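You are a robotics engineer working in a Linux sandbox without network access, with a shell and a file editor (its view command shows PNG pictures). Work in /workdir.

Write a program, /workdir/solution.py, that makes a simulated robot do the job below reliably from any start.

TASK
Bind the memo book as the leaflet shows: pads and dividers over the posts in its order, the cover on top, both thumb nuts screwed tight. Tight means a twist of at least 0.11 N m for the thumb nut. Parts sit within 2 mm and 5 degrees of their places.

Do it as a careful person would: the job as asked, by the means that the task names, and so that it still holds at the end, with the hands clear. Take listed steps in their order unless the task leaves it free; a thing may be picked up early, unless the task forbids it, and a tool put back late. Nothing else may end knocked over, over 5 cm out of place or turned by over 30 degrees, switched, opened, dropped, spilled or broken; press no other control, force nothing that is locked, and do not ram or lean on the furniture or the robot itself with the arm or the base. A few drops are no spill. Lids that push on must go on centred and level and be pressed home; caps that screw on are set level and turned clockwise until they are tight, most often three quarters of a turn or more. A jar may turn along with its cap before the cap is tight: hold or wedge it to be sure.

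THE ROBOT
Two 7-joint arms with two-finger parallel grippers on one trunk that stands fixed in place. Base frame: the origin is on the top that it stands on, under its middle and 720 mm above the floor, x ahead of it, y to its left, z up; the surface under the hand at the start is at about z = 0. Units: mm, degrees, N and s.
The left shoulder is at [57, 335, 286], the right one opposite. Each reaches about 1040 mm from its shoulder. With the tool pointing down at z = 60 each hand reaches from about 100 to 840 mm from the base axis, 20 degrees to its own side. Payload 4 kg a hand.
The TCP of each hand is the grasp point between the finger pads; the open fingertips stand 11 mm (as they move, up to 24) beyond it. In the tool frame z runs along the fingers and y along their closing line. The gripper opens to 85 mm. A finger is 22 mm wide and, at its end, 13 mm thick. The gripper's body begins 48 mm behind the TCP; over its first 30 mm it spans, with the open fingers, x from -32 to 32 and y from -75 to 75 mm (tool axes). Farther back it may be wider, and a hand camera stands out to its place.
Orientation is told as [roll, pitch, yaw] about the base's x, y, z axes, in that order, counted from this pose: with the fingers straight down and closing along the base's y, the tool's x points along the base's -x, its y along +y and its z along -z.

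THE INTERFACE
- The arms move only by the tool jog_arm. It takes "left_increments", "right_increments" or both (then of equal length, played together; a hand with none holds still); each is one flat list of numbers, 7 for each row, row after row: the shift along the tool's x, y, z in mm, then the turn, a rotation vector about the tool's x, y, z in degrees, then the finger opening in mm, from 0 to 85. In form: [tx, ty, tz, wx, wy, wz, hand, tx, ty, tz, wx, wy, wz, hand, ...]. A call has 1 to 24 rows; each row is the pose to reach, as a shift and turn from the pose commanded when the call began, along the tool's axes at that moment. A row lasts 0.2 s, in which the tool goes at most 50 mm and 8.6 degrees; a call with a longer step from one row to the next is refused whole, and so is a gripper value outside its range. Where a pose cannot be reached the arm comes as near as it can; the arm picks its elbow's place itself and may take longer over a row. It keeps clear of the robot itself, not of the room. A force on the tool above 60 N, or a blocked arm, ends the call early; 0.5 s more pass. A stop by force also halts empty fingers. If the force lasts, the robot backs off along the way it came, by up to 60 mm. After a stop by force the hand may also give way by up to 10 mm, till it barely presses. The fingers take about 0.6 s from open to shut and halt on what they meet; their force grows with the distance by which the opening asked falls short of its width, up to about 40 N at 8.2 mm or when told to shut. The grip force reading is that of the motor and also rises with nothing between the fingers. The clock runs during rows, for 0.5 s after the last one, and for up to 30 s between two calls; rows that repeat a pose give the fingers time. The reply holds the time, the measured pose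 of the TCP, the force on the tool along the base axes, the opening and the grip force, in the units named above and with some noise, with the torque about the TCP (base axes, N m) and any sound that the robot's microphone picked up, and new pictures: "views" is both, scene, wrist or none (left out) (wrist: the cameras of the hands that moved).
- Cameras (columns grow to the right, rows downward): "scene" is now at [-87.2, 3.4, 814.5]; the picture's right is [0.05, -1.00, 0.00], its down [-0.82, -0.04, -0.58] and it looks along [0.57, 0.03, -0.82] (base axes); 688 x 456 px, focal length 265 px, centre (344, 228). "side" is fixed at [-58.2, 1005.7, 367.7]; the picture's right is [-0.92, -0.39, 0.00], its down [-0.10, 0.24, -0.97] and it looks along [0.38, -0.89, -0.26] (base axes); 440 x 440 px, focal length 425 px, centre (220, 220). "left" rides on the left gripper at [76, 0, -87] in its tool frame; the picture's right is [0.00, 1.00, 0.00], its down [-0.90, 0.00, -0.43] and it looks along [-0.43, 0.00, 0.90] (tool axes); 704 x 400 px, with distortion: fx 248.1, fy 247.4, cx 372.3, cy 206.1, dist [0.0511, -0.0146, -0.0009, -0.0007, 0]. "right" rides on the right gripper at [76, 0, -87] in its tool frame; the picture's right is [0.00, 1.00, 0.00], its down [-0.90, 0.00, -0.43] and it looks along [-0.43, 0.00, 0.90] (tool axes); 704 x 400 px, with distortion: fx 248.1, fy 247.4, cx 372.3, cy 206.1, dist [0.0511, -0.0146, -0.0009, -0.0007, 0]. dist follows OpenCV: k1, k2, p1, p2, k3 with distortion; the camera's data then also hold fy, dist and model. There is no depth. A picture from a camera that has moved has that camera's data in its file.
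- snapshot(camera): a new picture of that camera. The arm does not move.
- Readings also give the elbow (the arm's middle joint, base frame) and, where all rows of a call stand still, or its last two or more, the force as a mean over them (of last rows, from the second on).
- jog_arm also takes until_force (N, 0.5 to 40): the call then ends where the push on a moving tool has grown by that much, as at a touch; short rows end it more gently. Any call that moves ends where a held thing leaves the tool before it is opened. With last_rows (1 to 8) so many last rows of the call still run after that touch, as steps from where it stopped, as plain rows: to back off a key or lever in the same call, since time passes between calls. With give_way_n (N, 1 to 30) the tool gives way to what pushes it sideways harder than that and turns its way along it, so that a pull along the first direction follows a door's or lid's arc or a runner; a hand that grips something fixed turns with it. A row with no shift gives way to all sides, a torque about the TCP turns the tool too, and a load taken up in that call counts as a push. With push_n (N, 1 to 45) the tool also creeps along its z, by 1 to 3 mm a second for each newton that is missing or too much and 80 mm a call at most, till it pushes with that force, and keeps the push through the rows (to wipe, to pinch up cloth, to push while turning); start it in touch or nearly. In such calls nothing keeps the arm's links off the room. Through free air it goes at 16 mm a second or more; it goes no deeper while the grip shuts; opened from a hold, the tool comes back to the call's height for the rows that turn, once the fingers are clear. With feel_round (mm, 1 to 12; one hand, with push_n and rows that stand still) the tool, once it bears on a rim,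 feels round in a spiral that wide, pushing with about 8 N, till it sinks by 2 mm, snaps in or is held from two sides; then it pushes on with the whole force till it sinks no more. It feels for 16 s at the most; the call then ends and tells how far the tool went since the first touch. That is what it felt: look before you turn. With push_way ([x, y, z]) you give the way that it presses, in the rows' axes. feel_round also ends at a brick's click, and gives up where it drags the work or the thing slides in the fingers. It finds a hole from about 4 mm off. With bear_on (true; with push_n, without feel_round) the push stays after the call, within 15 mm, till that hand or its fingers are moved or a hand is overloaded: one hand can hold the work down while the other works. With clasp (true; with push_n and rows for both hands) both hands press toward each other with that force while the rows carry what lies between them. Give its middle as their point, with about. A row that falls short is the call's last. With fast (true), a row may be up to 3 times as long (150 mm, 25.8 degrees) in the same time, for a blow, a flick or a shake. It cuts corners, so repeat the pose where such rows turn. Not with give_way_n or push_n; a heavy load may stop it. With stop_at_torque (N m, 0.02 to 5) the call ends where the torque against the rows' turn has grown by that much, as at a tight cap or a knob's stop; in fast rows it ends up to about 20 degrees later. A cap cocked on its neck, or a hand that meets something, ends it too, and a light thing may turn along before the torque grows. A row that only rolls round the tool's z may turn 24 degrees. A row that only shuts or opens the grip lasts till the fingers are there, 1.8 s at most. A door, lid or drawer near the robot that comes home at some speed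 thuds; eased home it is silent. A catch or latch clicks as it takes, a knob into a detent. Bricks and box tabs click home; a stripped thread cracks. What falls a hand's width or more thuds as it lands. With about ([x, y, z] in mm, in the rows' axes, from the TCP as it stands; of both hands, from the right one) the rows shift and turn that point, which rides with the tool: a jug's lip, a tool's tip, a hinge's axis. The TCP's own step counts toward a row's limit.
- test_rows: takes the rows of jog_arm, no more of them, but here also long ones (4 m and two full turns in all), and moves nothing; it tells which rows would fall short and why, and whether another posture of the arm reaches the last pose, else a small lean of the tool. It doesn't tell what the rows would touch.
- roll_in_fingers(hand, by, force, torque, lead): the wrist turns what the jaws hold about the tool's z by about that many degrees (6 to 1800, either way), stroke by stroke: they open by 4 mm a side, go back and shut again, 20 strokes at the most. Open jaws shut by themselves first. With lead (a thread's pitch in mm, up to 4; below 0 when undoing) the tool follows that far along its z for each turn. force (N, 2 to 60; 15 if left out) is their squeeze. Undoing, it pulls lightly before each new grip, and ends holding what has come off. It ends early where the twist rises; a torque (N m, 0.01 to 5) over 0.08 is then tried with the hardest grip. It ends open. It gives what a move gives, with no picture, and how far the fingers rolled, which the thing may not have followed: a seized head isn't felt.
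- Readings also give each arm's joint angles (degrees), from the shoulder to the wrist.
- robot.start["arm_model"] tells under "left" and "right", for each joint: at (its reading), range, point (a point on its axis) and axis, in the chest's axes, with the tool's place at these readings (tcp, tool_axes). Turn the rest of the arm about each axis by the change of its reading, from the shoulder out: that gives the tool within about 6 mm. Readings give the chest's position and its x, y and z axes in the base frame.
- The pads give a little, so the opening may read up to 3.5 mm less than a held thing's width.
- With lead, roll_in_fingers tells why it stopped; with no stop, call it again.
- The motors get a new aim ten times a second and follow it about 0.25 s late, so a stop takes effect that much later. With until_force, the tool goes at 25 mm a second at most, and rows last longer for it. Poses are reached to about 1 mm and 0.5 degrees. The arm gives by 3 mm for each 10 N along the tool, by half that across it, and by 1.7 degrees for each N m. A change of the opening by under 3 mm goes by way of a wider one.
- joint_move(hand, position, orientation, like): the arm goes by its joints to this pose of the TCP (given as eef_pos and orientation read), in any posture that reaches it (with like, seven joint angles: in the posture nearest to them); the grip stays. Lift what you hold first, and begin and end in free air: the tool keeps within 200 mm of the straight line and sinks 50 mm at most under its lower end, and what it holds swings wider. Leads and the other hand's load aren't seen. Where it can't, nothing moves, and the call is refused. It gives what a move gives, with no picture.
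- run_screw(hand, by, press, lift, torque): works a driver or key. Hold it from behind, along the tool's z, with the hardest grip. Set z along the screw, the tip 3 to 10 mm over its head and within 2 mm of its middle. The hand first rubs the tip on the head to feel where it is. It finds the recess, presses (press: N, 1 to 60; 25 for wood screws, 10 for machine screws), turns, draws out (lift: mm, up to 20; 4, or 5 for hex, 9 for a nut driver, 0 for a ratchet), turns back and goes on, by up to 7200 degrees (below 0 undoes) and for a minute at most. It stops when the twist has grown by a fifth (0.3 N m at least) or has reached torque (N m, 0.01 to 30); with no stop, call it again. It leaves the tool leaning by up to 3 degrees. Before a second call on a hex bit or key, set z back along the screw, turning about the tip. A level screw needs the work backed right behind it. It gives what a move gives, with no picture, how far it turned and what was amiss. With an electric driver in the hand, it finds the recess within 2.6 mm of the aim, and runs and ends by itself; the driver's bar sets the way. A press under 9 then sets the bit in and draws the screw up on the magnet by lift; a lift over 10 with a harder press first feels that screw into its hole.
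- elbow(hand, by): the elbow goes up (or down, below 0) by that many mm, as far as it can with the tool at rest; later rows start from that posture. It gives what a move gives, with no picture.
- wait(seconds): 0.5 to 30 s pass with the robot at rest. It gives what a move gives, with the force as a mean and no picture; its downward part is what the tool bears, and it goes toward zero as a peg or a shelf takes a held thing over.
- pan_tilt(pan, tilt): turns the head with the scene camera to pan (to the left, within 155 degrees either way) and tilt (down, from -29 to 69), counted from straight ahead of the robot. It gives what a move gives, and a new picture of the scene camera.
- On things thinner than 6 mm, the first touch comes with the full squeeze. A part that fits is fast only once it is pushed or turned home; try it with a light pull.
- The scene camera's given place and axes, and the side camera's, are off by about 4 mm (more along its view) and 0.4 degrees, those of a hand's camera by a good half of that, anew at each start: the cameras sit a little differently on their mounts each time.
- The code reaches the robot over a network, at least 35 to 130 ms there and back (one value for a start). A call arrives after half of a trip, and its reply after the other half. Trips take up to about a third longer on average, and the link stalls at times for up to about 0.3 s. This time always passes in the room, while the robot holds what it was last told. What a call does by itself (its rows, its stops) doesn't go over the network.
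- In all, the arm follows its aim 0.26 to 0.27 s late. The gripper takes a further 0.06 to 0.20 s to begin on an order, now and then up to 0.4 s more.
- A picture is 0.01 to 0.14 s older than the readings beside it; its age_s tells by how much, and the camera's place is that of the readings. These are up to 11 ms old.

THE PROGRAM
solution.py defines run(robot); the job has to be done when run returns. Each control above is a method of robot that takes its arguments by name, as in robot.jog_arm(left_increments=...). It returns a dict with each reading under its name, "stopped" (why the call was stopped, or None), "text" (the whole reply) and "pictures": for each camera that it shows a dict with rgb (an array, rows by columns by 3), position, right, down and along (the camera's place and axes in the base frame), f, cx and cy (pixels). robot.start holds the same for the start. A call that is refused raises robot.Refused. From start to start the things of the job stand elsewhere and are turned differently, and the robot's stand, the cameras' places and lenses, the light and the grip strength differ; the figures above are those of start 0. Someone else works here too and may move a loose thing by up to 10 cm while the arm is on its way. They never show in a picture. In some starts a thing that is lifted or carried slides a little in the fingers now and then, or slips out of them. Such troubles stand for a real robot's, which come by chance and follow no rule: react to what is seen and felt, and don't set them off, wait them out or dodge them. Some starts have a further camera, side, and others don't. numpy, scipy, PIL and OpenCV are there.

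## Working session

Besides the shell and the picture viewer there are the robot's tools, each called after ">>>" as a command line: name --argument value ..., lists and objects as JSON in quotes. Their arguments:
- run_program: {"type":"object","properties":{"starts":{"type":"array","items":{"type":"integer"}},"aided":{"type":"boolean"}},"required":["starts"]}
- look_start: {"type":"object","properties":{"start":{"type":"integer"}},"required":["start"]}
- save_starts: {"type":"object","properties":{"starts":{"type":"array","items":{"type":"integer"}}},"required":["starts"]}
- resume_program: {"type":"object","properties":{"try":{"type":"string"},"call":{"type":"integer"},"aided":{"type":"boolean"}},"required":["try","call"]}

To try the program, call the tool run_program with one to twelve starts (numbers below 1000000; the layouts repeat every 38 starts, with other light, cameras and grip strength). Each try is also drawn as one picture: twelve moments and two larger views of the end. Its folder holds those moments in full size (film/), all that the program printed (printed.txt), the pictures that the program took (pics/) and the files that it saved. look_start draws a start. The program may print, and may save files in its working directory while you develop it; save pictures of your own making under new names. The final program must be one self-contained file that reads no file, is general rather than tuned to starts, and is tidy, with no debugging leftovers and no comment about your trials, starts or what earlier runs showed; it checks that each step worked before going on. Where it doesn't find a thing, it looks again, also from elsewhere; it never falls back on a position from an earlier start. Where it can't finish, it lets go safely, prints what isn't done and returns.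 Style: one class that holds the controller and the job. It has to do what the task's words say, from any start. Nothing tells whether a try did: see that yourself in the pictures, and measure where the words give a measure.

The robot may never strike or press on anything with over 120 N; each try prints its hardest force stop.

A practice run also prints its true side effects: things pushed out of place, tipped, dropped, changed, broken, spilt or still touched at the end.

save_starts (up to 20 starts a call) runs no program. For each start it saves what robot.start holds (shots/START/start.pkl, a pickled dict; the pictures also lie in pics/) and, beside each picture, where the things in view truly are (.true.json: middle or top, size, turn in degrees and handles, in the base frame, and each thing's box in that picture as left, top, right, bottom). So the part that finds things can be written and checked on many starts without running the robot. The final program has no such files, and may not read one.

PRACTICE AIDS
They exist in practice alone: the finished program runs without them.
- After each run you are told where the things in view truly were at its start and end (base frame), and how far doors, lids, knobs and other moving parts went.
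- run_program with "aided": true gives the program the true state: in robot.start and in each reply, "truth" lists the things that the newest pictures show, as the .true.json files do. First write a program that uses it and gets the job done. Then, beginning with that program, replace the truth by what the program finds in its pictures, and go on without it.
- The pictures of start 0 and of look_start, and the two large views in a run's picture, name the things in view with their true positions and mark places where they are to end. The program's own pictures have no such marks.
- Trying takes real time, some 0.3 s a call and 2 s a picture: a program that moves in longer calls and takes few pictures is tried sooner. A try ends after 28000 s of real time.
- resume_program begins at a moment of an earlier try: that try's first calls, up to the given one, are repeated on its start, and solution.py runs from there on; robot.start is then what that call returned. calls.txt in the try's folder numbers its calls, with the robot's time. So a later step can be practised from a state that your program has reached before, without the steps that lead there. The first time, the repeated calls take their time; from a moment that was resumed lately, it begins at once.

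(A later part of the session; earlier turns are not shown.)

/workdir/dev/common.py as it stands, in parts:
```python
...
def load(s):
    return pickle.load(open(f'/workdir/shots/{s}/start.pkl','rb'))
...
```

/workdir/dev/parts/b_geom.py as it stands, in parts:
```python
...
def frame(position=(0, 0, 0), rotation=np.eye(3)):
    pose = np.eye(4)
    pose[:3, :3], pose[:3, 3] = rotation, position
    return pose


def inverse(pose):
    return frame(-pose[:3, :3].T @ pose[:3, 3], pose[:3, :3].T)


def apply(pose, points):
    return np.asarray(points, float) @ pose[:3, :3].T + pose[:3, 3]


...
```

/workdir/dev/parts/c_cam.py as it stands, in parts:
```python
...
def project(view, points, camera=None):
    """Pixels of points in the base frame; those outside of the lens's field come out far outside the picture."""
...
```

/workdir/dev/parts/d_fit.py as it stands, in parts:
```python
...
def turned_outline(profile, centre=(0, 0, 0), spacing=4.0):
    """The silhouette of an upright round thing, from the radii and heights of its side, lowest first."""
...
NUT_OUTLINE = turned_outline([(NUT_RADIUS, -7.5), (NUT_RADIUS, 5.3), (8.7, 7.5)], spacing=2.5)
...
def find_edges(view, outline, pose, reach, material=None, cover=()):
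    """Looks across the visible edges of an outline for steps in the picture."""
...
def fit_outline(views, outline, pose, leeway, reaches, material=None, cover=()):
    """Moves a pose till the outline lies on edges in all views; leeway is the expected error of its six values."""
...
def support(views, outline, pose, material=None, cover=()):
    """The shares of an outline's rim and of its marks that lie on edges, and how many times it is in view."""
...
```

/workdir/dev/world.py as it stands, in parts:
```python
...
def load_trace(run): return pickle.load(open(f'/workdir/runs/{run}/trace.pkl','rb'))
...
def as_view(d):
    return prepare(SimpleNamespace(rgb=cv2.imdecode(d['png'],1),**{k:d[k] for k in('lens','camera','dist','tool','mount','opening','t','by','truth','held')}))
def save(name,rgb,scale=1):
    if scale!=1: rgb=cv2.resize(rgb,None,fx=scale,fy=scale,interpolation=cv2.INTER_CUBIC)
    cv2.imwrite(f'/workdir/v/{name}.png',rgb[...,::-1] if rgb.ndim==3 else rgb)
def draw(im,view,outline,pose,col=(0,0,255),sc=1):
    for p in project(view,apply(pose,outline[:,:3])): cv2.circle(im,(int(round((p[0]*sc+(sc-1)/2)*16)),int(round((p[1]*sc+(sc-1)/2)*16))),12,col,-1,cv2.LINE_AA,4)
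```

```bash
cd /workdir; cat dev/parts/d_fit.py; ls runs | tail -20; ls runs/012*
```

```text
def hand_mask(view):
    """Pixels that the camera's own hand does not hide."""
    free = np.full(view.rgb.shape[:2], 255, np.uint8)
    if view.opening is not None:
        half, tip = view.opening / 2, fingertip(view.opening)
        for sign in (-1, 1):
            finger = grid((-11.5, 11.5), (half, half + 10), (tip + 0.5, tip - 40))
            links = grid((-20, 20), (half - 2, half + 24), (tip - 40, tip - 46))
            knuckle = grid((-22, 22), (25, 75), (-48,))
            for part in (finger, np.vstack([finger[1::2], links]), np.vstack([links, knuckle])):
                corners = project(view, apply(view.tool, part * [1, sign, 1]))
                cv2.fillConvexPoly(free, cv2.convexHull(corners.round().astype(np.int32)), 0)
        free[-26:] = 0
    return cv2.erode(free, np.ones((5, 5), np.uint8), borderValue=0)


def tint_of(colours):
    """Colours without their brightness: red against blue, and green against both."""
    red, green, blue = np.moveaxis(np.log(np.asarray(colours, np.float32) + 8), -1, 0)
    return np.stack([0.707 * (red - blue), 0.816 * (green - (red + blue) / 2)], -1)


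def prepare(view):
    """Adds what the searches need to a view: slopes, colours against the grey of the table, and the hand's mask."""
    view.image = cv2.GaussianBlur(view.rgb.astype(np.float32), (0, 0), 0.5)
    view.slopes = [cv2.Sobel(view.image, cv2.CV_32F, *order, scale=1 / 8) for order in ((1, 0), (0, 1))]
    view.free, view.likeness = hand_mask(view), {}
    tint, light = tint_of(view.image), np.log(view.image.max(-1) + 8)
    rows, columns = np.mgrid[0:light.shape[0]:6, 0:light.shape[1]:6]
    usable = view.free[::6, ::6] > 0
    near = usable & (np.abs(on_level(view, np.dstack([columns, rows]), 0)[..., 0] - 230) < 240)
    usable = near if near.sum() > 300 else usable
    tints, lights, grey = tint[::6, ::6][usable], light[::6, ::6][usable], np.zeros(2)
    for spread in (0.2, 0.1, 0.05, 0.03, 0.03):
        weights = np.exp(-((tints - grey) ** 2).sum(1) / 2 / spread ** 2) * np.where(lights < 5.47, 1, 0.1) + 1e-12
        grey = weights @ tints / weights.sum()
    view.tint = tint - grey.astype(np.float32)
    view.light = light - np.float32(np.average(lights, weights=weights))
    return view


def ramp(value, low, high):
    return np.clip((value - low) / (high - low), 0, 1)


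def colour_match(tint, light, name):
    hue, spread, weakest, strongest, darkest, lightest = COLOURS[name]
    cosine, sine = float(np.cos(np.radians(hue))), float(np.sin(np.radians(hue)))
    along, aside = tint[..., 0] * cosine + tint[..., 1] * sine, np.abs(tint[..., 1] * cosine - tint[..., 0] * sine)
    return (ramp(along, 0.6 * weakest, 1.4 * weakest) * ramp(along, 1.15 * strongest, 0.9 * strongest)
            * ramp(along * float(np.tan(np.radians(spread))) - aside, -0.03, 0.0)
            * ramp(light, darkest - 0.1, darkest + 0.1) * ramp(light, lightest + 0.1, lightest - 0.1))


def likeness(view, name):
    """How much each pixel looks like a material; 'pad' is any pad's colour, also where it is bleached to white."""
    if name not in view.likeness:
        if name == "pad":
            white = ramp(view.light, 0.1, 0.28) * ramp(np.linalg.norm(view.tint, axis=-1), 0.2, 0.1)
            match = np.max([white] + [colour_match(view.tint, view.light, pad) for pad in PADS], axis=0)
        else:
            match = colour_match(view.tint, view.light, name)
        pattern = np.ones((9, 9) if name == "cover" else (1, 1), np.uint8)
        view.likeness[name] = cv2.morphologyEx(match.astype(np.float32), cv2.MORPH_CLOSE, pattern)
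    return view.likeness[name]


# ------------------------------------------------------------------------------------------------ fitting outlines
# An outline is an array of points on edges. A row holds the place, the normals of the two faces that meet there and
# a kind: the upper or lower rim of a slab, a hole or print in its face, or an edge that shows only as a silhouette.

UPPER, LOWER, MARK, SILHOUETTE = range(4)


def edge_rows(places, first, second, kind):
    return np.hstack([*np.broadcast_arrays(places, first, second), np.full((len(places), 1), kind)])


def circle(count, phase=0.0):
    angles = (np.arange(count) + phase) * 2 * np.pi / count
    return np.c_[np.cos(angles), np.sin(angles), np.zeros(count)]


def slab_outline(size, centre=(0, 0, 0), spacing=5.0):
    half, parts = np.array(size) / 2, []
    for axis, sign in itertools.product((0, 1), (-1, 1)):
        outward, along = np.eye(3)[axis] * sign, np.eye(3)[1 - axis]
        places = centre + outward * half + np.outer(np.linspace(-1, 1, int(size[1 - axis] / spacing)) * (half[1 - axis] - 3), along)
        parts += [edge_rows(places + UP * half, UP, outward, UPPER), edge_rows(places - UP * half, -UP, outward, LOWER)]
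    return np.vstack(parts)


def turned_outline(profile, centre=(0, 0, 0), spacing=4.0):
    """The silhouette of an upright round thing, from the radii and heights of its side, lowest first."""
    radii, heights = np.array(profile, float).T
    slopes = [np.arctan2(r0 - r1, z1 - z0) for r0, r1, z0, z1 in zip(radii, radii[1:], heights, heights[1:])]
    faces, parts = [-np.pi / 2, *slopes, np.pi / 2], []

    def normals(slope, phase=0.0):
        return circle(24, phase) * np.cos(slope) + UP * np.sin(slope)

    for index, (radius, z) in enumerate(profile):
        parts.append(edge_rows(centre + circle(24) * radius + UP * z, normals(faces[index]), normals(faces[index + 1]), SILHOUETTE))
        for level in np.arange(z + 1, heights[index + 1] - 0.9, spacing) if index < len(slopes) else []:
            places = centre + circle(24) * np.interp(level, heights, radii) + UP * level
            parts.append(edge_rows(places, normals(slopes[index], -0.5), normals(slopes[index], 0.5), SILHOUETTE))
    return np.vstack(parts)


def sheet_outline(name):
    """A sheet's rim and holes, with a divider's tab or the cover's label."""
    length, _, height = SHEET_SIZE[name]
    parts = [slab_outline(SHEET_SIZE[name])]
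    if name in DIVIDERS:
        tab = slab_outline((13, 18, height), (length / 2 + 6.5, TAB_PLACE[name], 0), 3.5)
        parts = [parts[0][(parts[0][:, 6] < 0.5) | (np.abs(parts[0][:, 1] - TAB_PLACE[name]) > 10)], tab[tab[:, 6] > -0.5]]
    if name == "cover":
        label = slab_outline((57, 24, height), (0, -8.5, 0))[:, :9]
        parts.append(edge_rows(*np.hsplit(label[label[:, 5] > 0], 3), MARK))
    holes = [edge_rows(np.r_[hole, height / 2] + circle(10) * HOLE_RADIUS, UP, -circle(10), MARK) for hole in HOLES]
    return np.vstack(parts + holes)


def post_outline(lowest):
    """Both posts in the book's frame, as far as they stand above a height."""
    top = POST_TOP - BOOK_FACE
    profile = [(POST_RADIUS, min(lowest + 3, top - 7)), (POST_RADIUS, top - 6), (TIP_RADIUS, top)]
    return np.vstack([turned_outline(profile, np.r_[hole, 0], 3.0)[24:] for hole in HOLES])


SHEET_OUTLINES = {name: sheet_outline(name) for name in SHEET_SIZE}
NUT_OUTLINE = turned_outline([(NUT_RADIUS, -7.5), (NUT_RADIUS, 5.3), (8.7, 7.5)], spacing=2.5)
BACK_COVER = slab_outline((120, 58, 0))
HALF_TURN = frame(rotation=turn(UP * 180))


def is_hidden(view, points, solids):
    """Whether boxes stand between the camera and points."""
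    hidden = np.zeros(points.shape[:-1], bool)
    for pose, half in solids:
        eye, ends = (apply(inverse(pose), p) for p in (camera_pose(view)[:3, 3], points))
        reach = 1 / np.where(ends == eye, 1e-9, ends - eye)
        first, second = (-half - [1, 1, 0] - eye) * reach, (half + [1, 1, 0] - eye) * reach
        enter, leave = np.minimum(first, second).max(-1), np.maximum(first, second).min(-1)
        hidden |= (enter < leave) & (enter < 0.998) & (leave > 0)
    return hidden


def find_edges(view, outline, pose, reach, material=None, cover=()):
    """Looks across the visible edges of an outline for steps in the picture."""
    to_eye = apply(inverse(pose), camera_pose(view)[:3, 3]) - outline[:, :3]
    first, second = ((to_eye * outline[:, part]).sum(1) > 0 for part in (slice(3, 6), slice(6, 9)))
    edges = outline[np.where(outline[:, 9] == SILHOUETTE, first != second, first | second)]
    points, kind, tangent = edges[:, :3], edges[:, 9], unit(np.cross(edges[:, 3:6], edges[:, 6:9]))
    outward = edges[:, 6:9] + edges[:, 3:6] * (kind == SILHOUETTE)[:, None]
    pixels, beside, beyond = project(view, apply(pose, [points, points + tangent, points + outward]))
    along = unit(beside - pixels)
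    across = along[:, ::-1] * [1, -1]
    across *= np.sign(((beyond - pixels) * across).sum(1))[:, None]
    offsets = np.arange(-reach, reach + 0.1, 0.5 if reach < 7 else 1.0)
    track = pixels[:, None] + offsets[:, None] * across[:, None]
    slopes = np.stack([sample(slope, track) for slope in view.slopes], -1)
    step, slant = (np.linalg.norm((slopes * way[:, None, None]).sum(-1), axis=-1) for way in (across, along))
    peak = step >= ndimage.maximum_filter1d(step, 3, axis=1, mode="constant", cval=1e9)
    strength = np.maximum(step - slant - 1.0, 0)
    weights = peak * strength / (strength + 7) * (sample(view.free, track, False) > 0)
    if material:
        inside, outside = (sample(likeness(view, material), track + shift * across[:, None]) for shift in (-2.5, 2.5))
        fitting = 0.1 + 0.9 * inside * (1 - 0.65 * outside)
        weights *= np.choose(kind.astype(int)[:, None], [fitting, *np.maximum(fitting, [0.35 * (1 - outside), 1 + 0 * inside, 0.5 * (1 - outside)])])
    weights[(kind == MARK)[:, None] & (np.abs(offsets) > 4)] = 0
    seen = (sample(view.free, pixels[:, None], False)[:, 0] > 0) & ~is_hidden(view, apply(pose, points), cover)
    return SimpleNamespace(view=view, points=points[seen], pixels=pixels[seen], across=across[seen], offsets=offsets,
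                           weights=weights[seen], kind=kind[seen], in_view=seen.mean() if len(seen) else 0.0)


def settle(found, jacobian, leeway, gone):
    """The step that lays an outline on the steps found beside it, trusting near ones more and more."""
    weights, offsets = np.vstack([edges.weights for edges in found]), found[0].offsets
    step, stiffness = np.zeros(len(leeway)), 1 / np.maximum(leeway, 1e-3) ** 2
    for spread in np.geomspace(offsets[-1] / 2, offsets[-1] / 5, 6):
        shares = weights * np.exp(-((offsets - (jacobian @ step)[:, None]) / spread) ** 2 / 2)
        total = shares.sum(1) + 1e-9
        trusted = jacobian.T * (total / (total + 0.15)) / spread ** 2
        step = np.linalg.solve(trusted @ jacobian + np.diag(stiffness), trusted @ (shares @ offsets / total) - stiffness * gone)
    return step


NUDGES = np.array([step_pose(step) for step in np.eye(6) * 0.05])


def slopes_of(edges, poses, cameras=None):
    """How far the edges move across themselves per unit of each nudge of the thing or of the camera."""
    moved = [project(edges.view, apply(pose, edges.points), camera) for pose, camera in zip(poses, cameras or [None] * 6)]
    return ((np.array(moved) - edges.pixels) * edges.across).sum(-1).T / 0.05


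def step_between(start, pose):
    gone = inverse(start) @ pose
    return np.r_[gone[:3, 3], turn_vector(gone[:3, :3])]


def fit_outline(views, outline, pose, leeway, reaches, material=None, cover=()):
    """Moves a pose till the outline lies on edges in all views; leeway is the expected error of its six values."""
    start = pose
    for reach in reaches:
        found = [find_edges(view, outline, pose, reach, material, cover) for view in views]
        jacobian = np.vstack([slopes_of(edges, pose @ NUDGES) for edges in found])
        pose = pose @ step_pose(settle(found, jacobian, np.array(leeway, float), step_between(start, pose)))
    return pose


def fit_mount(views, outline, pose, mount, leeway, reaches, cover):
    """Like fit_outline for the back cover, but also finds how the camera truly sits on its hand."""
    start, stated = pose, mount
    for view in views:
        view.mount = mount
    for reach in reaches:
        found = [find_edges(view, outline, pose, reach, "crimson", cover) for view in views]
        jacobian = np.vstack([np.hstack([slopes_of(edges, pose @ NUDGES),
                                         slopes_of(edges, [pose] * 6, list(camera_pose(edges.view) @ NUDGES))]) for edges in found])
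        step = settle(found, jacobian, np.r_[leeway, 2, 2, 4, 0.2, 0.2, 0.2], np.r_[step_between(start, pose), step_between(stated, mount)])
        pose, mount = pose @ step_pose(step[:6]), mount @ step_pose(step[6:])
        for view in views:
            view.mount = mount
    return pose, mount


def support(views, outline, pose, material=None, cover=()):
    """The shares of an outline's rim and of its marks that lie on edges, and how many times it is in view."""
    found = [find_edges(view, outline, pose, 2.5, material, cover) for view in views]
    hit = np.concatenate([np.minimum((edges.weights * np.exp(-(edges.offsets / 1.3) ** 4)).max(1, initial=0) / 0.25, 1)
                          for edges in found])
    marks = np.concatenate([edges.kind for edges in found]) == MARK
    return SimpleNamespace(rim=hit[~marks].sum() / ((~marks).sum() + 5), marks=hit[marks].sum() / (marks.sum() + 2),
                           in_view=sum(edges.in_view for edges in found))
008_start26
008_start27
008_start28
008_start31
008_start32
008_start34
008_start7
009_start10
009_start32
010_start4
011_start13
011_start4
012_start0
012_start13
012_start31
012_start4
013_start13
014_start13
014_start51
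014_start89
runs/012_start0:
calls.txt
film
film.png
log.txt
pics
printed.txt
solution.py
trace.pkl

runs/012_start13:
calls.txt
film
film.png
log.txt
pics
printed.txt
solution.py
trace.pkl

runs/012_start31:
calls.txt
film
film.png
log.txt
pics
printed.txt
solution.py
trace.pkl

runs/012_start4:
calls.txt
film
film.png
log.txt
pics
printed.txt
solution.py
trace.pkl
```

```bash
cd /workdir; cat dev/parts/e_find.py
```

```text
# -------------------------------------------------------------------------------------------------- finding things

CELL = 3.0


def plan_of(views, material, centre, radius, z, cover=()):
    """A plan of where a material is seen on a level, nearer pictures counting more, and of what is seen at all."""
    steps = np.arange(-radius, radius + 1, CELL)
    points = np.dstack([*np.meshgrid(centre[0] + steps, centre[1] + steps), np.full((len(steps),) * 2, z)])
    total, weight = np.zeros(points.shape[:2]), np.zeros(points.shape[:2])
    for view in views:
        pixels = project(view, points)
        seen = (sample(view.free, pixels, False) > 0) & ~is_hidden(view, points, cover)
        share = seen * (300 / np.linalg.norm(points - camera_pose(view)[:3, 3], axis=-1)) ** 4
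        total, weight = total + share * sample(likeness(view, material), pixels), weight + share
    return SimpleNamespace(points=points, value=(total / (weight + 1e-3)).astype(np.float32), seen=weight > 2e-3)


def rectangles_on(plan, size, yaws, count, least, spacing=30.0):
    """The best places for a rectangle that is filled with a plan's material and stands out from what is round it."""
    reach = int(np.hypot(*size[:2]) / 2 / CELL) + 4
    offsets = np.dstack(np.mgrid[-reach:reach + 1, -reach:reach + 1][::-1]) * CELL
    scores = []
    for yaw in yaws:
        beyond = (np.abs(offsets @ turn(UP * yaw)[:2, :2]) - np.array(size[:2]) / 2).max(-1)
        inside, border = ramp(beyond, 0, -4), ramp(beyond, 0, 3) * ramp(beyond, 12, 8)
        kernel = (inside / inside.sum() - 0.8 * border / border.sum()).astype(np.float32)
        scores.append(cv2.filter2D(plan.value, -1, kernel, borderType=cv2.BORDER_CONSTANT))
    best, which, found = np.max(scores, axis=0), np.argmax(scores, axis=0), []
    while len(found) < count and best.max() > least:
        cell = np.unravel_index(best.argmax(), best.shape)
        found.append(SimpleNamespace(pose=frame(plan.points[cell], turn(UP * yaws[which[cell]])), fill=float(best[cell])))
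        best[np.linalg.norm(plan.points - plan.points[cell], axis=-1) < spacing] = 0
    return found


def views_of(views, point, most=3):
    """The nearest views that show a point."""
    showing = [view for view in views if sample(view.free, project(view, [[point]]), False)[0, 0]]
    return sorted(showing, key=lambda view: np.linalg.norm(camera_pose(view)[:3, 3] - point))[:most]


def face_points(name, inset=4.0):
    length, width, height = SHEET_SIZE[name]
    return grid(np.linspace(-1, 1, 15) * (length / 2 - inset), np.linspace(-1, 1, 7) * (width / 2 - inset), [height / 2])


def seen_values(views, points, image_of, cover=()):
    """The values that the views show at those points that are not hidden from them."""
    values = []
    for view in views:
        pixels = project(view, points)[:, None]
        values.append(sample(image_of(view), pixels)[(sample(view.free, pixels, False)[:, 0] > 0)
                                                     & ~is_hidden(view, points, cover), 0])
    return np.concatenate(values)


def material_of(name):
    return "pad" if name in PADS else name


def contrast(views, pose, first, second, cover):
    """How much two patches of a sheet's face differ in colour, or None where one of them is hidden."""
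    gaps = []
    for view in views:
        colours = [seen_values([view], apply(pose, patch), lambda seen: seen.image, cover) for patch in (first, second)]
        if min(len(colour) for colour in colours) > 2:
            gaps.append(np.linalg.norm(np.median(colours[0], axis=0) - np.median(colours[1], axis=0)))
    return np.mean(gaps) if gaps else None


def judge_sheet(views, name, pose, cover=()):
    """A sheet at a pose, with a score up to 1 for how well its edges, colour, tab and label agree with the views."""
    material, top = material_of(name), [SHEET_SIZE[name][2] / 2]
    edges = support(views, SHEET_OUTLINES[name], pose, material, cover)
    face = seen_values(views, apply(pose, face_points(name)), lambda view: likeness(view, material), cover)
    score = (0.75 * edges.rim + 0.25 * edges.marks) * ramp(face.sum() / (len(face) + 3), 0.1, 0.6) * ramp(edges.in_view, 0.05, 0.5)
    label = contrast(views, pose, grid((-24, -12, 12, 24), (-1, -16), top), grid((-45, -35, 35, 45), (0, -10, -20), top), cover)
    if label is not None and name not in DIVIDERS:
        score *= 1 - 0.5 * (ramp(label, 45, 20) if name == "cover" else ramp(label, 60, 100))
    tab = grid((63, 66, 69), TAB_PLACE.get(name, TAB_PLACE["orange"]) + np.array([-4, 4]), top)
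    step = contrast(views, pose, tab, tab - [14, 0, 0], cover)
    if step is not None and name != "cover":
        score *= 1 - (0.3 * ramp(step, 35, 70) if name in DIVIDERS else 0.25 * ramp(step, 18, 8))
    return SimpleNamespace(name=name, pose=pose, score=float(score), in_view=edges.in_view,
                           open_share=len(face) / (len(views) * len(face_points(name))))


def fit_sheet(views, name, guesses, cover=(), leeway=(12, 12, 10, 15, 8, 12), reaches=(13, 7, 4, 2.5)):
    """The best pose of a sheet that can be reached from some guesses; its holes tell which way round it lies."""
    plain, material, fits = slab_outline(SHEET_SIZE[name]), material_of(name), []
    for guess in guesses:
        pose = fit_outline(views, plain, guess, leeway, reaches[:-1], material, cover)
        for way in (pose, pose @ HALF_TURN):
            way = fit_outline(views, SHEET_OUTLINES[name], way, leeway, reaches[-1:], material, cover)
            fits.append(judge_sheet(views, name, way, cover))
        if max(fit.score for fit in fits) > 0.87:
            break
    return max(fits, key=lambda fit: fit.score)


def leanings(pose, name):
    """Guesses at how a sheet may lie that was seen on a plan."""
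    if name in DIVIDERS:
        ways = ((0, 4, 0, 0), (-14, 4, 0, 0), (14, 4, 0, 0), (0, -14, 0, 0), (0, -3, 20, 0), (0, -3, -20, 0))
    else:
        ways = ((0, -3, 0, 0), (0, 6, 0, 0), (0, 0, 25, 0), (0, 0, -25, 0), (0, -11, 0, 0), (0, 0, 0, 11), (0, 0, 0, -11))
    return [pose @ frame((x, 0, z), turn([roll, pitch, 0])) for x, z, roll, pitch in ways]


def colour_votes(views, sheet, cover=()):
    """Evidence for each name; the walls of a pad's holes keep their hue where the light bleaches its face."""
    walls = np.vstack([np.r_[hole, 1.0] + circle(8) * radius for hole in HOLES for radius in (1.0, 2.2)])
    votes = np.zeros(len(SHEET_SIZE))
    for points, weight in ((face_points(sheet.name), 1.0), (walls, 0.5)):
        tints = seen_values(views, apply(sheet.pose, points), lambda view: view.tint, cover)
        strength = ramp(np.linalg.norm(tints, axis=1), 0.05, 0.15)
        for index, (hue, spread) in enumerate(SHEET_HUES[name] for name in SHEET_SIZE):
            votes[index] += weight * (strength * np.exp(-(wrap(heading(tints.T) - hue) / spread) ** 2)).sum() / len(points)
    return votes


def sheet_box(sheet):
    return box(sheet.pose, SHEET_SIZE[sheet.name])


def same_place(first, second):
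    along = abs(first[:3, 0] @ second[:3, 0])
    return np.linalg.norm((first - second)[:2, 3]) < 22 and along > 0.93


def best_fit(sighting):
    return max(sighting.fits.values(), key=lambda fit: fit.score)


def may_be(sighting, material, pose):
    """Whether a fit may show the same sheet as a sighting; in some light a pad looks like the orange or the cover."""
    return any(same_place(fit.pose, pose) and (kind == material or {material, kind} in ({"pad", "orange"}, {"pad", "cover"}))
               for kind, fit in sighting.fits.items())


def find_sheets(views, names, known, centre, radius, cover, skip):
    """Sightings of sheets round a place, each with its fits as the materials that it might be of and colour votes."""
    sightings = []
    for name in {material_of(name): name for name in sorted(names, key=lambda name: name in DIVIDERS)}.values():
        material = material_of(name)
        plan = plan_of(views, material, centre, radius + 60, centre[2], cover)
        plan.value[skip(plan.points)] = 0
        guesses = [[sheet.pose] for sheet in known if material_of(sheet.name) == material]
        guesses += [leanings(guess.pose, name) for guess in rectangles_on(
            plan, SHEET_SIZE[name], np.arange(0, 180, 6), 8 if name in PADS else 3, 0.05 if name in DIVIDERS else 0.15)]
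        tops = [best_fit(seen) for seen in sightings if name in DIVIDERS]
        for poses in guesses:
            place, near = poses[0][:3, 3], views_of(views, poses[0][:3, 3])
            sure = [seen.fits[material] for seen in sightings if material in seen.fits and seen.fits[material].score > 0.84]
            if not near or np.linalg.norm((place - centre)[:2]) > radius * 1.42 \
                    or any(box_distance(place * [1, 1, 0] + UP * fit.pose[2, 3], sheet_box(fit)) < 3 for fit in sure):
                continue
            above = [*cover, *(sheet_box(top) for top in tops if top.name not in DIVIDERS and top.score > 0.6
                               and not (same_place(top.pose, poses[0]) and material == "orange"))]
            fit = fit_sheet(near, name, poses, above)
            if fit.score < 0.4 or not -8 < fit.pose[2, 3] < max(centre[2], 15) + 30 or skip(fit.pose[:3, 3]):
                continue
            seen = next((seen for seen in sightings if may_be(seen, material, fit.pose)), None)
            if seen is None:
                sightings.append(SimpleNamespace(fits={material: fit}, votes=colour_votes(near, fit, above), views=views))
            elif material not in seen.fits or fit.score > seen.fits[material].score:
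                seen.fits[material] = fit
    return sightings


def merge_sightings(known, sightings, views, centre, radius, cover):
    """Known sheets as new sightings confirm them; those that should show in the views but don't lose their credit."""
    merged, left = [], list(sightings)
    for sheet in known:
        rim = apply(sheet.pose, face_points(sheet.name, 0))
        framed = len(seen_values(views, rim, lambda view: view.light, cover)) > 0.9 * len(rim) \
            and np.linalg.norm((sheet.pose[:3, 3] - centre)[:2]) < radius
        twins = [index for index, seen in enumerate(left) if may_be(seen, material_of(sheet.name), sheet.pose)]
        if twins:
            twin = left.pop(twins[0])
            better = twin if best_fit(twin).score > sheet.score - 0.25 * framed else sheet
            merged.append(SimpleNamespace(fits=better.fits, views=better.views, votes=0.6 * sheet.votes + twin.votes))
        else:
            fits = {kind: SimpleNamespace(**{**vars(fit), "score": fit.score * (0.55 if framed else 1)}) for kind, fit in sheet.fits.items()}
            merged.append(SimpleNamespace(fits=fits, views=sheet.views, votes=sheet.votes))
    return merged + left


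def name_sheets(sightings, names):
    """Gives each name to the sighting that suits it best, all at once."""
    gain = np.zeros((len(sightings), len(names)))
    for (row, seen), (column, name) in itertools.product(enumerate(sightings), enumerate(names)):
        if material_of(name) in seen.fits:
            share = seen.votes[list(SHEET_SIZE).index(name)] / (seen.votes.max() + 0.15)
            gain[row, column] = seen.fits[material_of(name)].score * (0.4 + 0.6 * share)
    sheets = {}
    for row, column in zip(*linear_sum_assignment(-gain)):
        if gain[row, column] > 0.3:
            fit = sightings[row].fits[material_of(names[column])]
            sheets[names[column]] = SimpleNamespace(**{**vars(fit), **vars(sightings[row]), "name": names[column]})
    return sheets


def fit_slab(views, size, guess, cover):
    """How well a level wooden board fits near a pose, and where; its ends are often hidden, so it is tried along its length."""
    outline, fits = slab_outline(size, spacing=7.0), []
    for x in (0, -1, 1, -2, 2):
        pose = fit_outline(views, outline, guess @ frame((x * size[0] / 16, 0, 0)), (15, 10, 0, 0, 0, 5), (14, 7, 4, 2.5), "wood", cover)
        fits.append((support(views, outline, pose, "wood", cover).rim - 0.02 * abs(x), pose))
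    return max(fits, key=lambda fit: fit[0])


def find_slabs(views, size, yaw, centre, radius, count, cover):
    """Level wooden boards of a size, as fit_slab tells them."""
    plan = plan_of(views, "wood", centre, radius, size[2], cover)
    plan.value[~plan.seen] = 0.35
    guesses = [shifted(guess.pose, -UP * size[2] / 2) for guess in rectangles_on(plan, size, np.arange(-30, 31, 3) + yaw, count, 0.25, size[0] * 0.7)]
    return [fit_slab(views_of(views, guess[:3, 3], 4) or views, size, guess, cover) for guess in guesses]


def fit_nut(views, pose, cover=(), reaches=(10, 5, 2.5)):
    """A nut near a pose, standing or lying as that is; its frame lies in its middle, with z toward its cap."""
    upright = tilt_of(pose[:3, 2]) < 45
    pose = fit_outline(views, NUT_OUTLINE, pose, (8, 8, 0.3, 0, 0, 0) if upright else (0.3, 8, 8, 20, 0, 0), reaches, "brass", cover)
    return SimpleNamespace(name="nut", pose=pose, upright=upright,
                           score=support(views, NUT_OUTLINE, pose, "brass", cover).rim)


def find_nuts(views, centre, radius, cover, skip, ground):
    """Thumb nuts round a place, the clearest first."""
    plan, nuts = plan_of(views, "brass", centre, radius, 10.0, cover), []
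    plan.value[skip(plan.points)] = 0
    for guess in rectangles_on(plan, (20, 20), [0], 5, 0.12, 22):
        near, foot = views_of(views, guess.pose[:3, 3]), guess.pose[:3, 3] * [1, 1, 0]
        starts = [start for level in ground(foot) for start in (
            frame(foot + UP * (level + NUT_HEIGHT / 2)),
            *(frame(foot + UP * (level + NUT_RADIUS), turn(UP * yaw) @ turn([0, 90, 0])) for yaw in range(0, 360, 45)))]
        if near:
            nuts.append(max((fit_nut(near, start, cover) for start in starts), key=lambda nut: nut.score + 0.05 * nut.upright))
            nuts[-1].score *= ramp(guess.fill, 0.05, 0.3)
            nuts[-1].views = views
    return sorted((nut for nut in nuts if nut.score > 0.5), key=lambda nut: -nut.score)


def jig_boxes(book):
    """The walls, the bed and the ears of the jig that holds the back cover."""
    parts = [((x * 63, 0, -2), (4, 68, 12)) for x in (-1, 1)] + [((x * 46.5, y * 32, -2), (37, 4, 12)) for x in (-1, 1) for y in (-1, 1)] \
        + [((0, 0, -5.5), (130, 68, 5)), ((0, 0, -4), (172, 22, 8))]
    return [box(book @ frame(place), size) for place, size in parts]


def book_walls(book):
    return [(pose, half - [1, 1, 0]) for pose, half in jig_boxes(book)[:6]]


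def find_book(views):
    """The back cover: a plain crimson slab with two posts on it."""
    best = SimpleNamespace(score=0.0)
    for view in views:
        plan = plan_of([view], "crimson", (330, 0), 720, BOOK_FACE)
        for guess in rectangles_on(plan, (116, 54), np.arange(-120, -59, 6), 3, 0.45):
            pose = fit_outline([view], BACK_COVER, guess.pose, (10, 10, 0, 0, 0, 8), (6, 4, 2.5), "crimson")
            near = views_of(views, pose[:3, 3])
            inside = seen_values(near or [view], apply(pose, face_points("cover", 8)), lambda seen: likeness(seen, "crimson"))
            beside = seen_values([view], apply(pose, grid((-110, 0, 110), (-55, 55), [0])), lambda seen: np.linalg.norm(seen.tint, axis=-1))
            score = support([view], BACK_COVER, pose, "crimson").rim * guess.fill * inside.sum() / (len(inside) + 3) \
                * (0.5 + 0.5 * (beside < 0.06).sum() / 6)
            if score > best.score:
                best = SimpleNamespace(pose=pose, score=score)
    return best


def calibrate_on_book(views, book, leeway):
    """The book's pose and the camera's place on its hand, from views that are shifted and turned against each other."""
    stated, posts, fits = views[0].mount, post_outline(0), []
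    book = fit_outline(views, BACK_COVER, book, np.array(leeway) * 2, (24, 12), "crimson")
    book = max((book, book @ HALF_TURN), key=lambda pose: support(
        views, posts, fit_outline(views, posts, pose, (4, 4, 3, 0, 0, 2), (8, 4, 2.5))).rim)
    for depth in (0, -3.5, 3.5):
        pose, mount = book, stated @ frame((0, 0, depth))
        for outline, reaches in ((BACK_COVER, (8, 5)), (np.vstack([BACK_COVER, posts]), (4, 2.5)), (posts, (2.5, 2.5))):
            pose, mount = fit_mount(views, outline, pose, mount, leeway, reaches, book_walls(pose))
        fits.append(SimpleNamespace(book=pose, mount=mount, score=support(views, posts, pose).rim))
    return max(fits, key=lambda fit: fit.score)
```

```bash
cd /workdir; for s in 0 4 31; do echo == $s; awk '/bring nut/{f=1} f' runs/012_start$s/log.txt | grep -E "still_held|creep|roll|sits_on|feel_h|!" | cut -c1-190 | head -24; done
```

```text
== 0
 475.4    =creep left <413.1,178.4,27.7 y-90 t0> 3.5 10 -> True <414.0,178.5,27.9 y-90 t0> F[-0.2  1.  -0.3] w41.1
 479.6    =creep left <412.8,177.5,48.0 y-90 t0> 15 0 -> True <412.4,177.8,47.9 y-90 t0> F[ 0.8 -0.2 -1.1] w20.2
 481.2    =still_held -> True grip[-0.6 -0.2 22. ] p-0.0 r0.1 fit0.77 err[-0.3 -1.7 -1.4]y0t0
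 485.7    =still_held -> True grip[-0.7 -0.2 22.1] p-0.0 r-0.0 fit0.60 err[-1.2  1.4 -1.7]y0t0
 491.2    =creep left <308.8,118.6,78.6 y140 t0> 3 20 -> False <307.6,120.0,81.1 y140 t1> F[-0.4  2.9  0.6] w20.2
 515.4    =roll left 360 -> False <309.0,119.3,80.6 y-40 t1> F[-0.1 -0.9 -0.3] w31.8
 519.4    =sits_on_post left 0 -> True 
 578.6   =roll left 720 -> False <308.4,120.4,78.6 y-40 t1> F[ 0.6 -0.6 -0.2] w31.5
 635.0   =roll left 720 -> False <308.4,120.6,77.4 y-40 t0> F[ 0.3 -0.4  0.1] w31.5
 673.3   ! roll_in_fingers the twist at the wrist rose to the torque asked for  352.0
 673.3   =roll left 720 -> True <308.2,119.7,76.3 y8 t0> F[0.3 0.3 0.8] w31.5
 690.9   ! roll_in_fingers the twist at the wrist rose to the torque asked for  2.0
 690.9   =roll left 60 -> True <307.9,119.4,77.4 y127 t0> F[-0.4  0.2 -1.1] w31.5
 700.9   =creep left <308.0,119.3,84.5 y127 t0> 3 12 -> False <308.0,119.7,87.4 y127 t0> F[-1.7  0.   0.9] w0.2
 701.7   =feel_height left [-40.  18.] 64.0 3 -> 62.9 
 715.5    =creep left <221.5,-41.6,27.7 y120 t0> 3.5 10 -> True <222.0,-42.3,27.3 y120 t0> F[-0.3  1.   0.5] w40.5
 720.2    =creep left <222.1,-41.3,47.7 y120 t1> 15 0 -> True <221.0,-41.6,48.1 y120 t1> F[0.4 0.7 0.3] w20.9
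 721.8    =still_held -> True grip[-2.4 -0.1 22. ] p0.5 r-0.5 fit0.78 err[-0.5  1.4 -2.6]y0t0
 723.4    =still_held -> True grip[-2.7 -0.1 22.3] p0.5 r-0.4 fit0.64 err[-1.5  2.2 -2.5]y0t-0
 728.9    =creep left <309.7,38.0,78.3 y130 t0> 3 20 -> False <309.9,39.0,80.6 y130 t0> F[-0.8  0.1  0.1] w20.9
 752.6    =roll left 360 -> False <309.4,39.3,79.6 y-50 t0> F[ 0.3  0.  -0.7] w31.5
 756.4    =sits_on_post left 1 -> True 
 815.5   =roll left 720 -> False <308.9,40.0,80.0 y-50 t0> F[ 0.1 -0.4 -0.4] w31.7
 885.2   =roll left 720 -> False <308.0,40.1,77.1 y58 t1> F[ 0.1 -0.5  1.2] w31.9
== 4
 648.7    =creep left <288.9,-101.3,27.0 y90 t0> 3.5 10 -> True <288.2,-101.3,27.2 y90 t0> F[-0.4  0.4 -0.8] w40.1
 653.1    =creep left <288.8,-100.5,45.9 y90 t0> 15 0 -> True <289.4,-101.2,47.1 y90 t0> F[-1.1  0.1 -0.5] w20.5
 654.8    =still_held -> True grip[-1.3 -0.4 21. ] p0.3 r0.3 fit0.77 err[ 0.8  2.3 -2.5]y0t0
 656.7    =still_held -> True grip[-0.9 -0.3 20.7] p0.3 r0.2 fit0.68 err[-0.6  2.2 -2.5]y0t0
 662.3    =creep left <308.5,-182.3,77.7 y116 t0> 3 20 -> False <308.5,-181.9,82.1 y116 t0> F[-1.1  0.   0.2] w20.5
 686.6    =roll left 360 -> False <308.7,-180.6,78.0 y-64 t0> F[ 1.1  0.1 -0.7] w31.6
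 698.8    =sits_on_post left 0 -> True 
 755.8   =roll left 720 -> False <307.8,-180.3,78.7 y-64 t0> F[-0.7  0.3  0.3] w32.0
 824.3   =roll left 720 -> False <309.2,-179.3,81.1 y-89 t0> F[0.1 0.7 0.2] w31.6
 842.5   ! roll_in_fingers the grip shut on nothing  0.0
 842.5   =roll left 720 -> False <312.6,-166.2,88.4 y74 t1> F[ 0.1 -1.   0.8] w0.0
 877.9   ! roll_in_fingers the twist at the wrist rose to the torque asked for  351.0
 877.9   =roll left 720 -> True <308.3,-180.7,76.1 y-59 t0> F[ 1.   0.3 -0.1] w31.9
 897.6   ! roll_in_fingers the twist at the wrist rose to the torque asked for  2.0
 897.6   =roll left 60 -> True <308.3,-181.8,76.2 y104 t0> F[0.  0.3 0. ] w31.6
 908.0   =creep left <308.7,-181.0,84.5 y104 t0> 3 12 -> False <309.1,-181.1,87.4 y104 t0> F[0.5 0.5 1.4] w0.0
 909.0   =feel_height left [-40.  18.] 64.0 3 -> 62.9 
 924.5    =creep left <191.9,-161.7,27.3 y105 t0> 3.5 10 -> True <192.1,-161.5,27.8 y105 t0> F[0.  0.5 0.1] w40.3
 928.7    =creep left <191.8,-162.4,46.8 y105 t0> 15 0 -> True <192.0,-161.2,47.0 y105 t0> F[0.2 0.1 0.3] w21.0
 930.3    =still_held -> True grip[-2.9 -0.4 21.9] p0.6 r0.1 fit0.78 err[-0.2  2.4 -2.5]y0t1
 932.3    =still_held -> True grip[-2.6 -0.2 21.6] p0.6 r-0.3 fit0.68 err[-0.9  2.1 -2.4]y0t1
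 937.7    =creep left <311.1,-262.3,79.1 y113 t0> 3 20 -> False <311.8,-262.0,83.7 y113 t0> F[-1.3  0.8  1.2] w21.0
 961.9    =roll left 360 -> False <308.1,-258.3,79.9 y-68 t0> F[ 0.1 -0.5  0.1] w31.7
 974.9    =sits_on_post left 1 -> True 
== 31
 586.4    =creep left <200.8,-194.2,27.6 y165 t0> 3.5 10 -> True <200.7,-193.4,27.7 y165 t0> F[-0.1 -0.6  0.5] w40.2
 590.5    =creep left <200.5,-194.4,47.6 y165 t0> 15 0 -> True <201.3,-195.0,47.9 y165 t0> F[-0.8  0.  -0.2] w20.1
 592.1    =still_held -> True grip[-2.1  0.3 22.6] p0.4 r-0.1 fit0.77 err[-2.5  0.2 -3.1]y0t0
 594.4    =still_held -> True grip[-2.1  0.4 22.7] p0.4 r-0.3 fit0.71 err[-1.9  1.1 -2.7]y0t0
 599.4    =creep left <310.1,-81.5,79.4 y122 t1> 3 20 -> False <310.2,-82.3,84.3 y122 t1> F[0.3 0.6 0.7] w20.1
 623.3    =roll left 360 -> False <307.8,-79.2,80.4 y-59 t0> F[-0.2  0.6  0.6] w31.6
 626.7    =sits_on_post left 0 -> True 
 684.9   =roll left 720 -> False <309.0,-79.5,78.9 y-59 t1> F[0.  0.6 0.1] w31.7
 754.5   =roll left 720 -> False <307.7,-79.9,75.8 y65 t1> F[ 0.5  0.4 -0.2] w31.6
 801.2   ! roll_in_fingers the twist at the wrist rose to the torque asked for  429.0
 801.2   =roll left 720 -> True <308.6,-79.6,75.2 y76 t0> F[0.2 0.6 0.4] w31.5
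 817.0   ! roll_in_fingers the twist at the wrist rose to the torque asked for  13.0
 817.0   =roll left 60 -> True <308.6,-79.6,77.8 y109 t0> F[-0.4  0.6  0. ] w31.4
 827.3   =creep left <308.9,-79.7,84.5 y109 t0> 3 12 -> False <308.6,-80.2,87.3 y109 t0> F[ 0.3 -0.2  1. ] w0.0
 828.0   =feel_height left [-40.  18.] 64.0 3 -> 62.8 
 849.3    =creep right <297.9,-239.1,26.3 y90 t40> 3.5 10 -> True <298.0,-239.4,27.0 y90 t40> F[ 0.7 -1.2  0.2] w40.5
 853.4    =creep right <297.3,-239.2,46.3 y90 t40> 15 0 -> True <298.0,-238.4,46.2 y90 t40> F[ 0.   0.2 -0.2] w20.2
 855.0    =still_held -> True grip[-1.  -0.5 21.2] p49.3 r0.2 fit0.68 err[ 0.9  0.9 -0.2]y0t-1
 860.5    =still_held -> True grip[-1.8 -0.5 23. ] p47.4 r0.1 fit0.76 err[ 0.6 -0.5 -3. ]y0t2
 863.8    =creep right <287.0,-241.1,21.2 y90 t50> 3 11 -> False <286.7,-241.3,34.9 y91 t50> F[0.3 0.4 0.4] w20.2
 886.4    =creep left <283.9,-254.8,27.4 y165 t0> 3.5 10 -> True <283.6,-254.6,26.4 y165 t0> F[-0.7  0.6 -0.7] w40.5
 890.5    =creep left <283.5,-255.0,47.8 y165 t0> 15 0 -> True <284.2,-254.9,47.5 y165 t0> F[-0.6  0.2 -0.4] w21.0
 892.1    =still_held -> True grip[-2.   0.4 22.8] p0.7 r0.4 fit0.78 err[-2.4  0.3 -3.5]y0t1
 894.5    =still_held -> True grip[-1.7  0.2 22.5] p0.7 r0.1 fit0.74 err[-1.5  1.9 -2.6]y0t-0
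```

```bash
cd /workdir; cat > dev/t13.py <<'E'
exec(open('/workdir/dev/world.py').read())
ims=[]
for run in ('012_start0','012_start4','012_start31'):
    views,worlds=load_trace(run)
    vs=[d for d in views if d['held'] and d['held'][0]=='nut' and d['by']=='still_held']
    print(run,len(vs))
    for d in vs[:3]:
        v=as_view(d)
        tr=[t for t in d['truth'] if t['name']=='thumb nut']
        t=min(tr,key=lambda t:np.linalg.norm(v.tool[:3,3]-t['centre']))
        guess=v.tool@d['held'][1]
        true=frame(t['centre'],guess[:3,:3])
        print(round(d['t']), 'guess',d['held'][1][:3,3].round(1),'true',apply(inverse(v.tool),t['centre']).round(1),t.get('size'),t['tilt'])
        c=project(v,true[:3,3]).round().astype(int); sc=5
        im=cv2.resize(v.rgb,None,fx=sc,fy=sc,interpolation=cv2.INTER_CUBIC)
        e=find_edges(v,NUT_OUTLINE,true,2.5)
        draw(im,v,e.points,true,(0,0,255),sc)
        ims.append(im[(c[1]-40)*sc:(c[1]+40)*sc,(c[0]-40)*sc:(c[0]+40)*sc])
save('nutheld',np.vstack([np.hstack(ims[i:i+3]) for i in range(0,9,3)]))
E
python dev/t13.py
```

```text
012_start0 4
481 guess [ 1.   0.  20.9] true [ 1.   0.1 20.6] [21.0, 21.0, 15.0] 0
486 guess [-0.6 -0.2 22. ] true [ 1.1  0.2 20.4] [21.0, 21.0, 15.0] 0
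722 guess [-0.1  0.  20.6] true [-0.9  0.2 19.4] [21.0, 21.0, 15.0] 0
012_start4 4
655 guess [ 0.8  0.  19.5] true [ 1.   0.4 18.5] [21.0, 21.0, 15.0] 0
657 guess [-1.3 -0.4 21. ] true [ 1.3  0.1 18.2] [21.0, 21.0, 15.0] 0
930 guess [-0.6  0.  20.1] true [-0.4 -0.  19.4] [21.0, 21.0, 15.0] 0
012_start31 6
592 guess [ 0.2  0.  20.6] true [ 0.4 -0.1 19.5] [21.0, 21.0, 15.0] 0
594 guess [-2.1  0.3 22.6] true [-0.1 -0.5 20. ] [21.0, 21.0, 15.0] 0
855 guess [-0.1  0.  21.2] true [-0.5  0.4 20.4] [21.0, 21.0, 15.0] 90
```

View /workdir/v/nutheld.png

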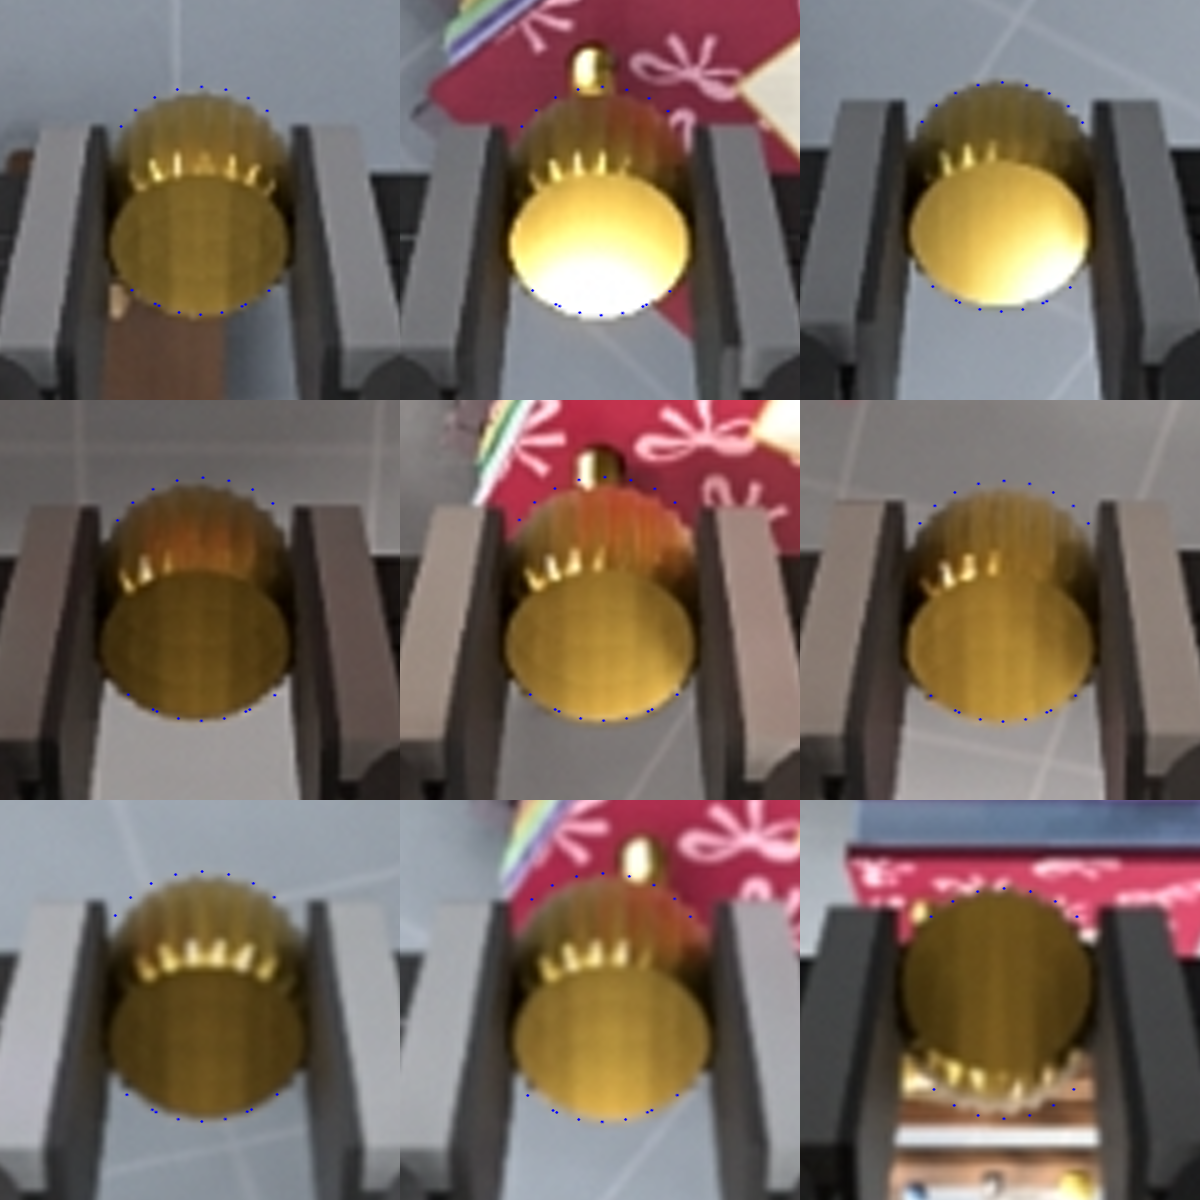

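```bash
cd /workdir; cat > dev/t14.py <<'E'
exec(open('/workdir/dev/world.py').read())
data=[];stand=[]
for run in ('012_start0','012_start4','012_start31'):
    views,worlds=load_trace(run)
    for d in views:
        tr=[t for t in d['truth'] or [] if t['name']=='thumb nut']
        if d['held'] and d['held'][0]=='nut' and d['by']=='still_held':
            v=as_view(d); t=min(tr,key=lambda t:np.linalg.norm(v.tool[:3,3]-t['centre']))
            data.append((v,frame(t['centre'],(v.tool@d['held'][1])[:3,:3])))
        elif d['by']=='pick' and len(d['bound'])==8:
            v=as_view(d); t=min(tr,key=lambda t:np.linalg.norm(v.tool[:3,3]-t['centre']))
            if t['tilt']<5: stand.append((v,frame(t['centre'])))
for prof in ([(10.3,-7.5),(10.3,5.3),(8.7,7.5)],[(8.7,-7.5),(10.3,-5.3),(10.3,5.3),(8.7,7.5)],[(9.3,-7.5),(10.3,-6.2),(10.3,5.3),(8.9,7.5)],[(9.0,-7.5),(10.3,-6),(10.3,6),(9.0,7.5)]):
    O=turned_outline(prof,spacing=2.5); print(prof)
    for lee in ((4,4,.8,1,1,0),(1.2,1.2,2,1,1,0)):
        E=[];S=[]
        for v,P in data:
            p=fit_outline([v],O,P,lee,(8,4,2.5),'brass'); E.append(v.tool[:3,:3].T@(p-P)[:3,3]); S.append(support([v],O,p,'brass').rim)
        print('  held',np.mean(E,0).round(2),np.std(E,0).round(2),np.mean(S).round(2),np.min(S).round(2))
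    E=[];S=[]
    for v,P in stand:
        p=fit_outline([v],O,P,(8,8,.3,0,0,0),(10,5,2.5),'brass'); E.append(v.tool[:3,:3].T@(p-P)[:3,3]); S.append(support([v],O,p,'brass').rim)
    print('  stand',np.mean(E,0).round(2),np.std(E,0).round(2),np.mean(S).round(2),np.min(S).round(2))
E
python dev/t14.py; python - <<'E'
import pickle
v,w=pickle.load(open('/workdir/runs/012_start0/trace.pkl','rb'))
print(w[0]['arms']['left'].limits, w[0]['state'].keys())
E
```

```text
[(10.3, -7.5), (10.3, 5.3), (8.7, 7.5)]
  held [-1.39 -0.13  1.52] [0.45 0.52 0.62] 0.71 0.57
  held [-1.97 -0.13  2.35] [0.61 0.46 0.94] 0.72 0.57
  stand [0.24 0.03 0.19] [0.57 0.27 0.07] 0.8 0.64
[(8.7, -7.5), (10.3, -5.3), (10.3, 5.3), (8.7, 7.5)]
  held [ 0.14 -0.09 -0.06] [0.62 0.5  0.58] 0.72 0.64
  held [ 0.11 -0.1   0.01] [0.98 0.48 1.14] 0.73 0.64
  stand [0.42 0.06 0.16] [0.46 0.32 0.07] 0.81 0.7
[(9.3, -7.5), (10.3, -6.2), (10.3, 5.3), (8.9, 7.5)]
  held [-0.56 -0.12  0.81] [0.45 0.5  0.55] 0.71 0.61
  held [-0.87 -0.1   1.3 ] [0.79 0.47 1.04] 0.72 0.61
  stand [0.3  0.06 0.19] [0.52 0.3  0.07] 0.81 0.68
[(9.0, -7.5), (10.3, -6), (10.3, 6), (9.0, 7.5)]
  held [-0.55 -0.16  1.02] [0.5  0.59 0.57] 0.69 0.55
  held [-1.09 -0.11  1.83] [0.86 0.48 1.06] 0.7 0.57
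  stand [0.54 0.02 0.21] [0.58 0.28 0.07] 0.8 0.6
[[-175.  175.]
 [-126.  126.]
 [-175.  175.]
 [   2.  145.]
 [-175.  175.]
 [-117.  117.]
 [-175.  175.]] dict_keys(['stopped', 'text', 't', 'left_eef_pos', 'left_orientation', 'left_ft_force', 'left_ft_torque', 'left_gripper_width', 'left_gripper_force', 'left_joint angles', 'left_elbow', 'right_eef_pos', 'right_orientation', 'right_ft_force', 'right_ft_torque', 'right_gripper_width', 'right_gripper_force', 'right_joint angles', 'right_elbow', "left joints allow a turn about the tool's z of", 'chest position', 'chest axes', 'head pan, tilt'])
```

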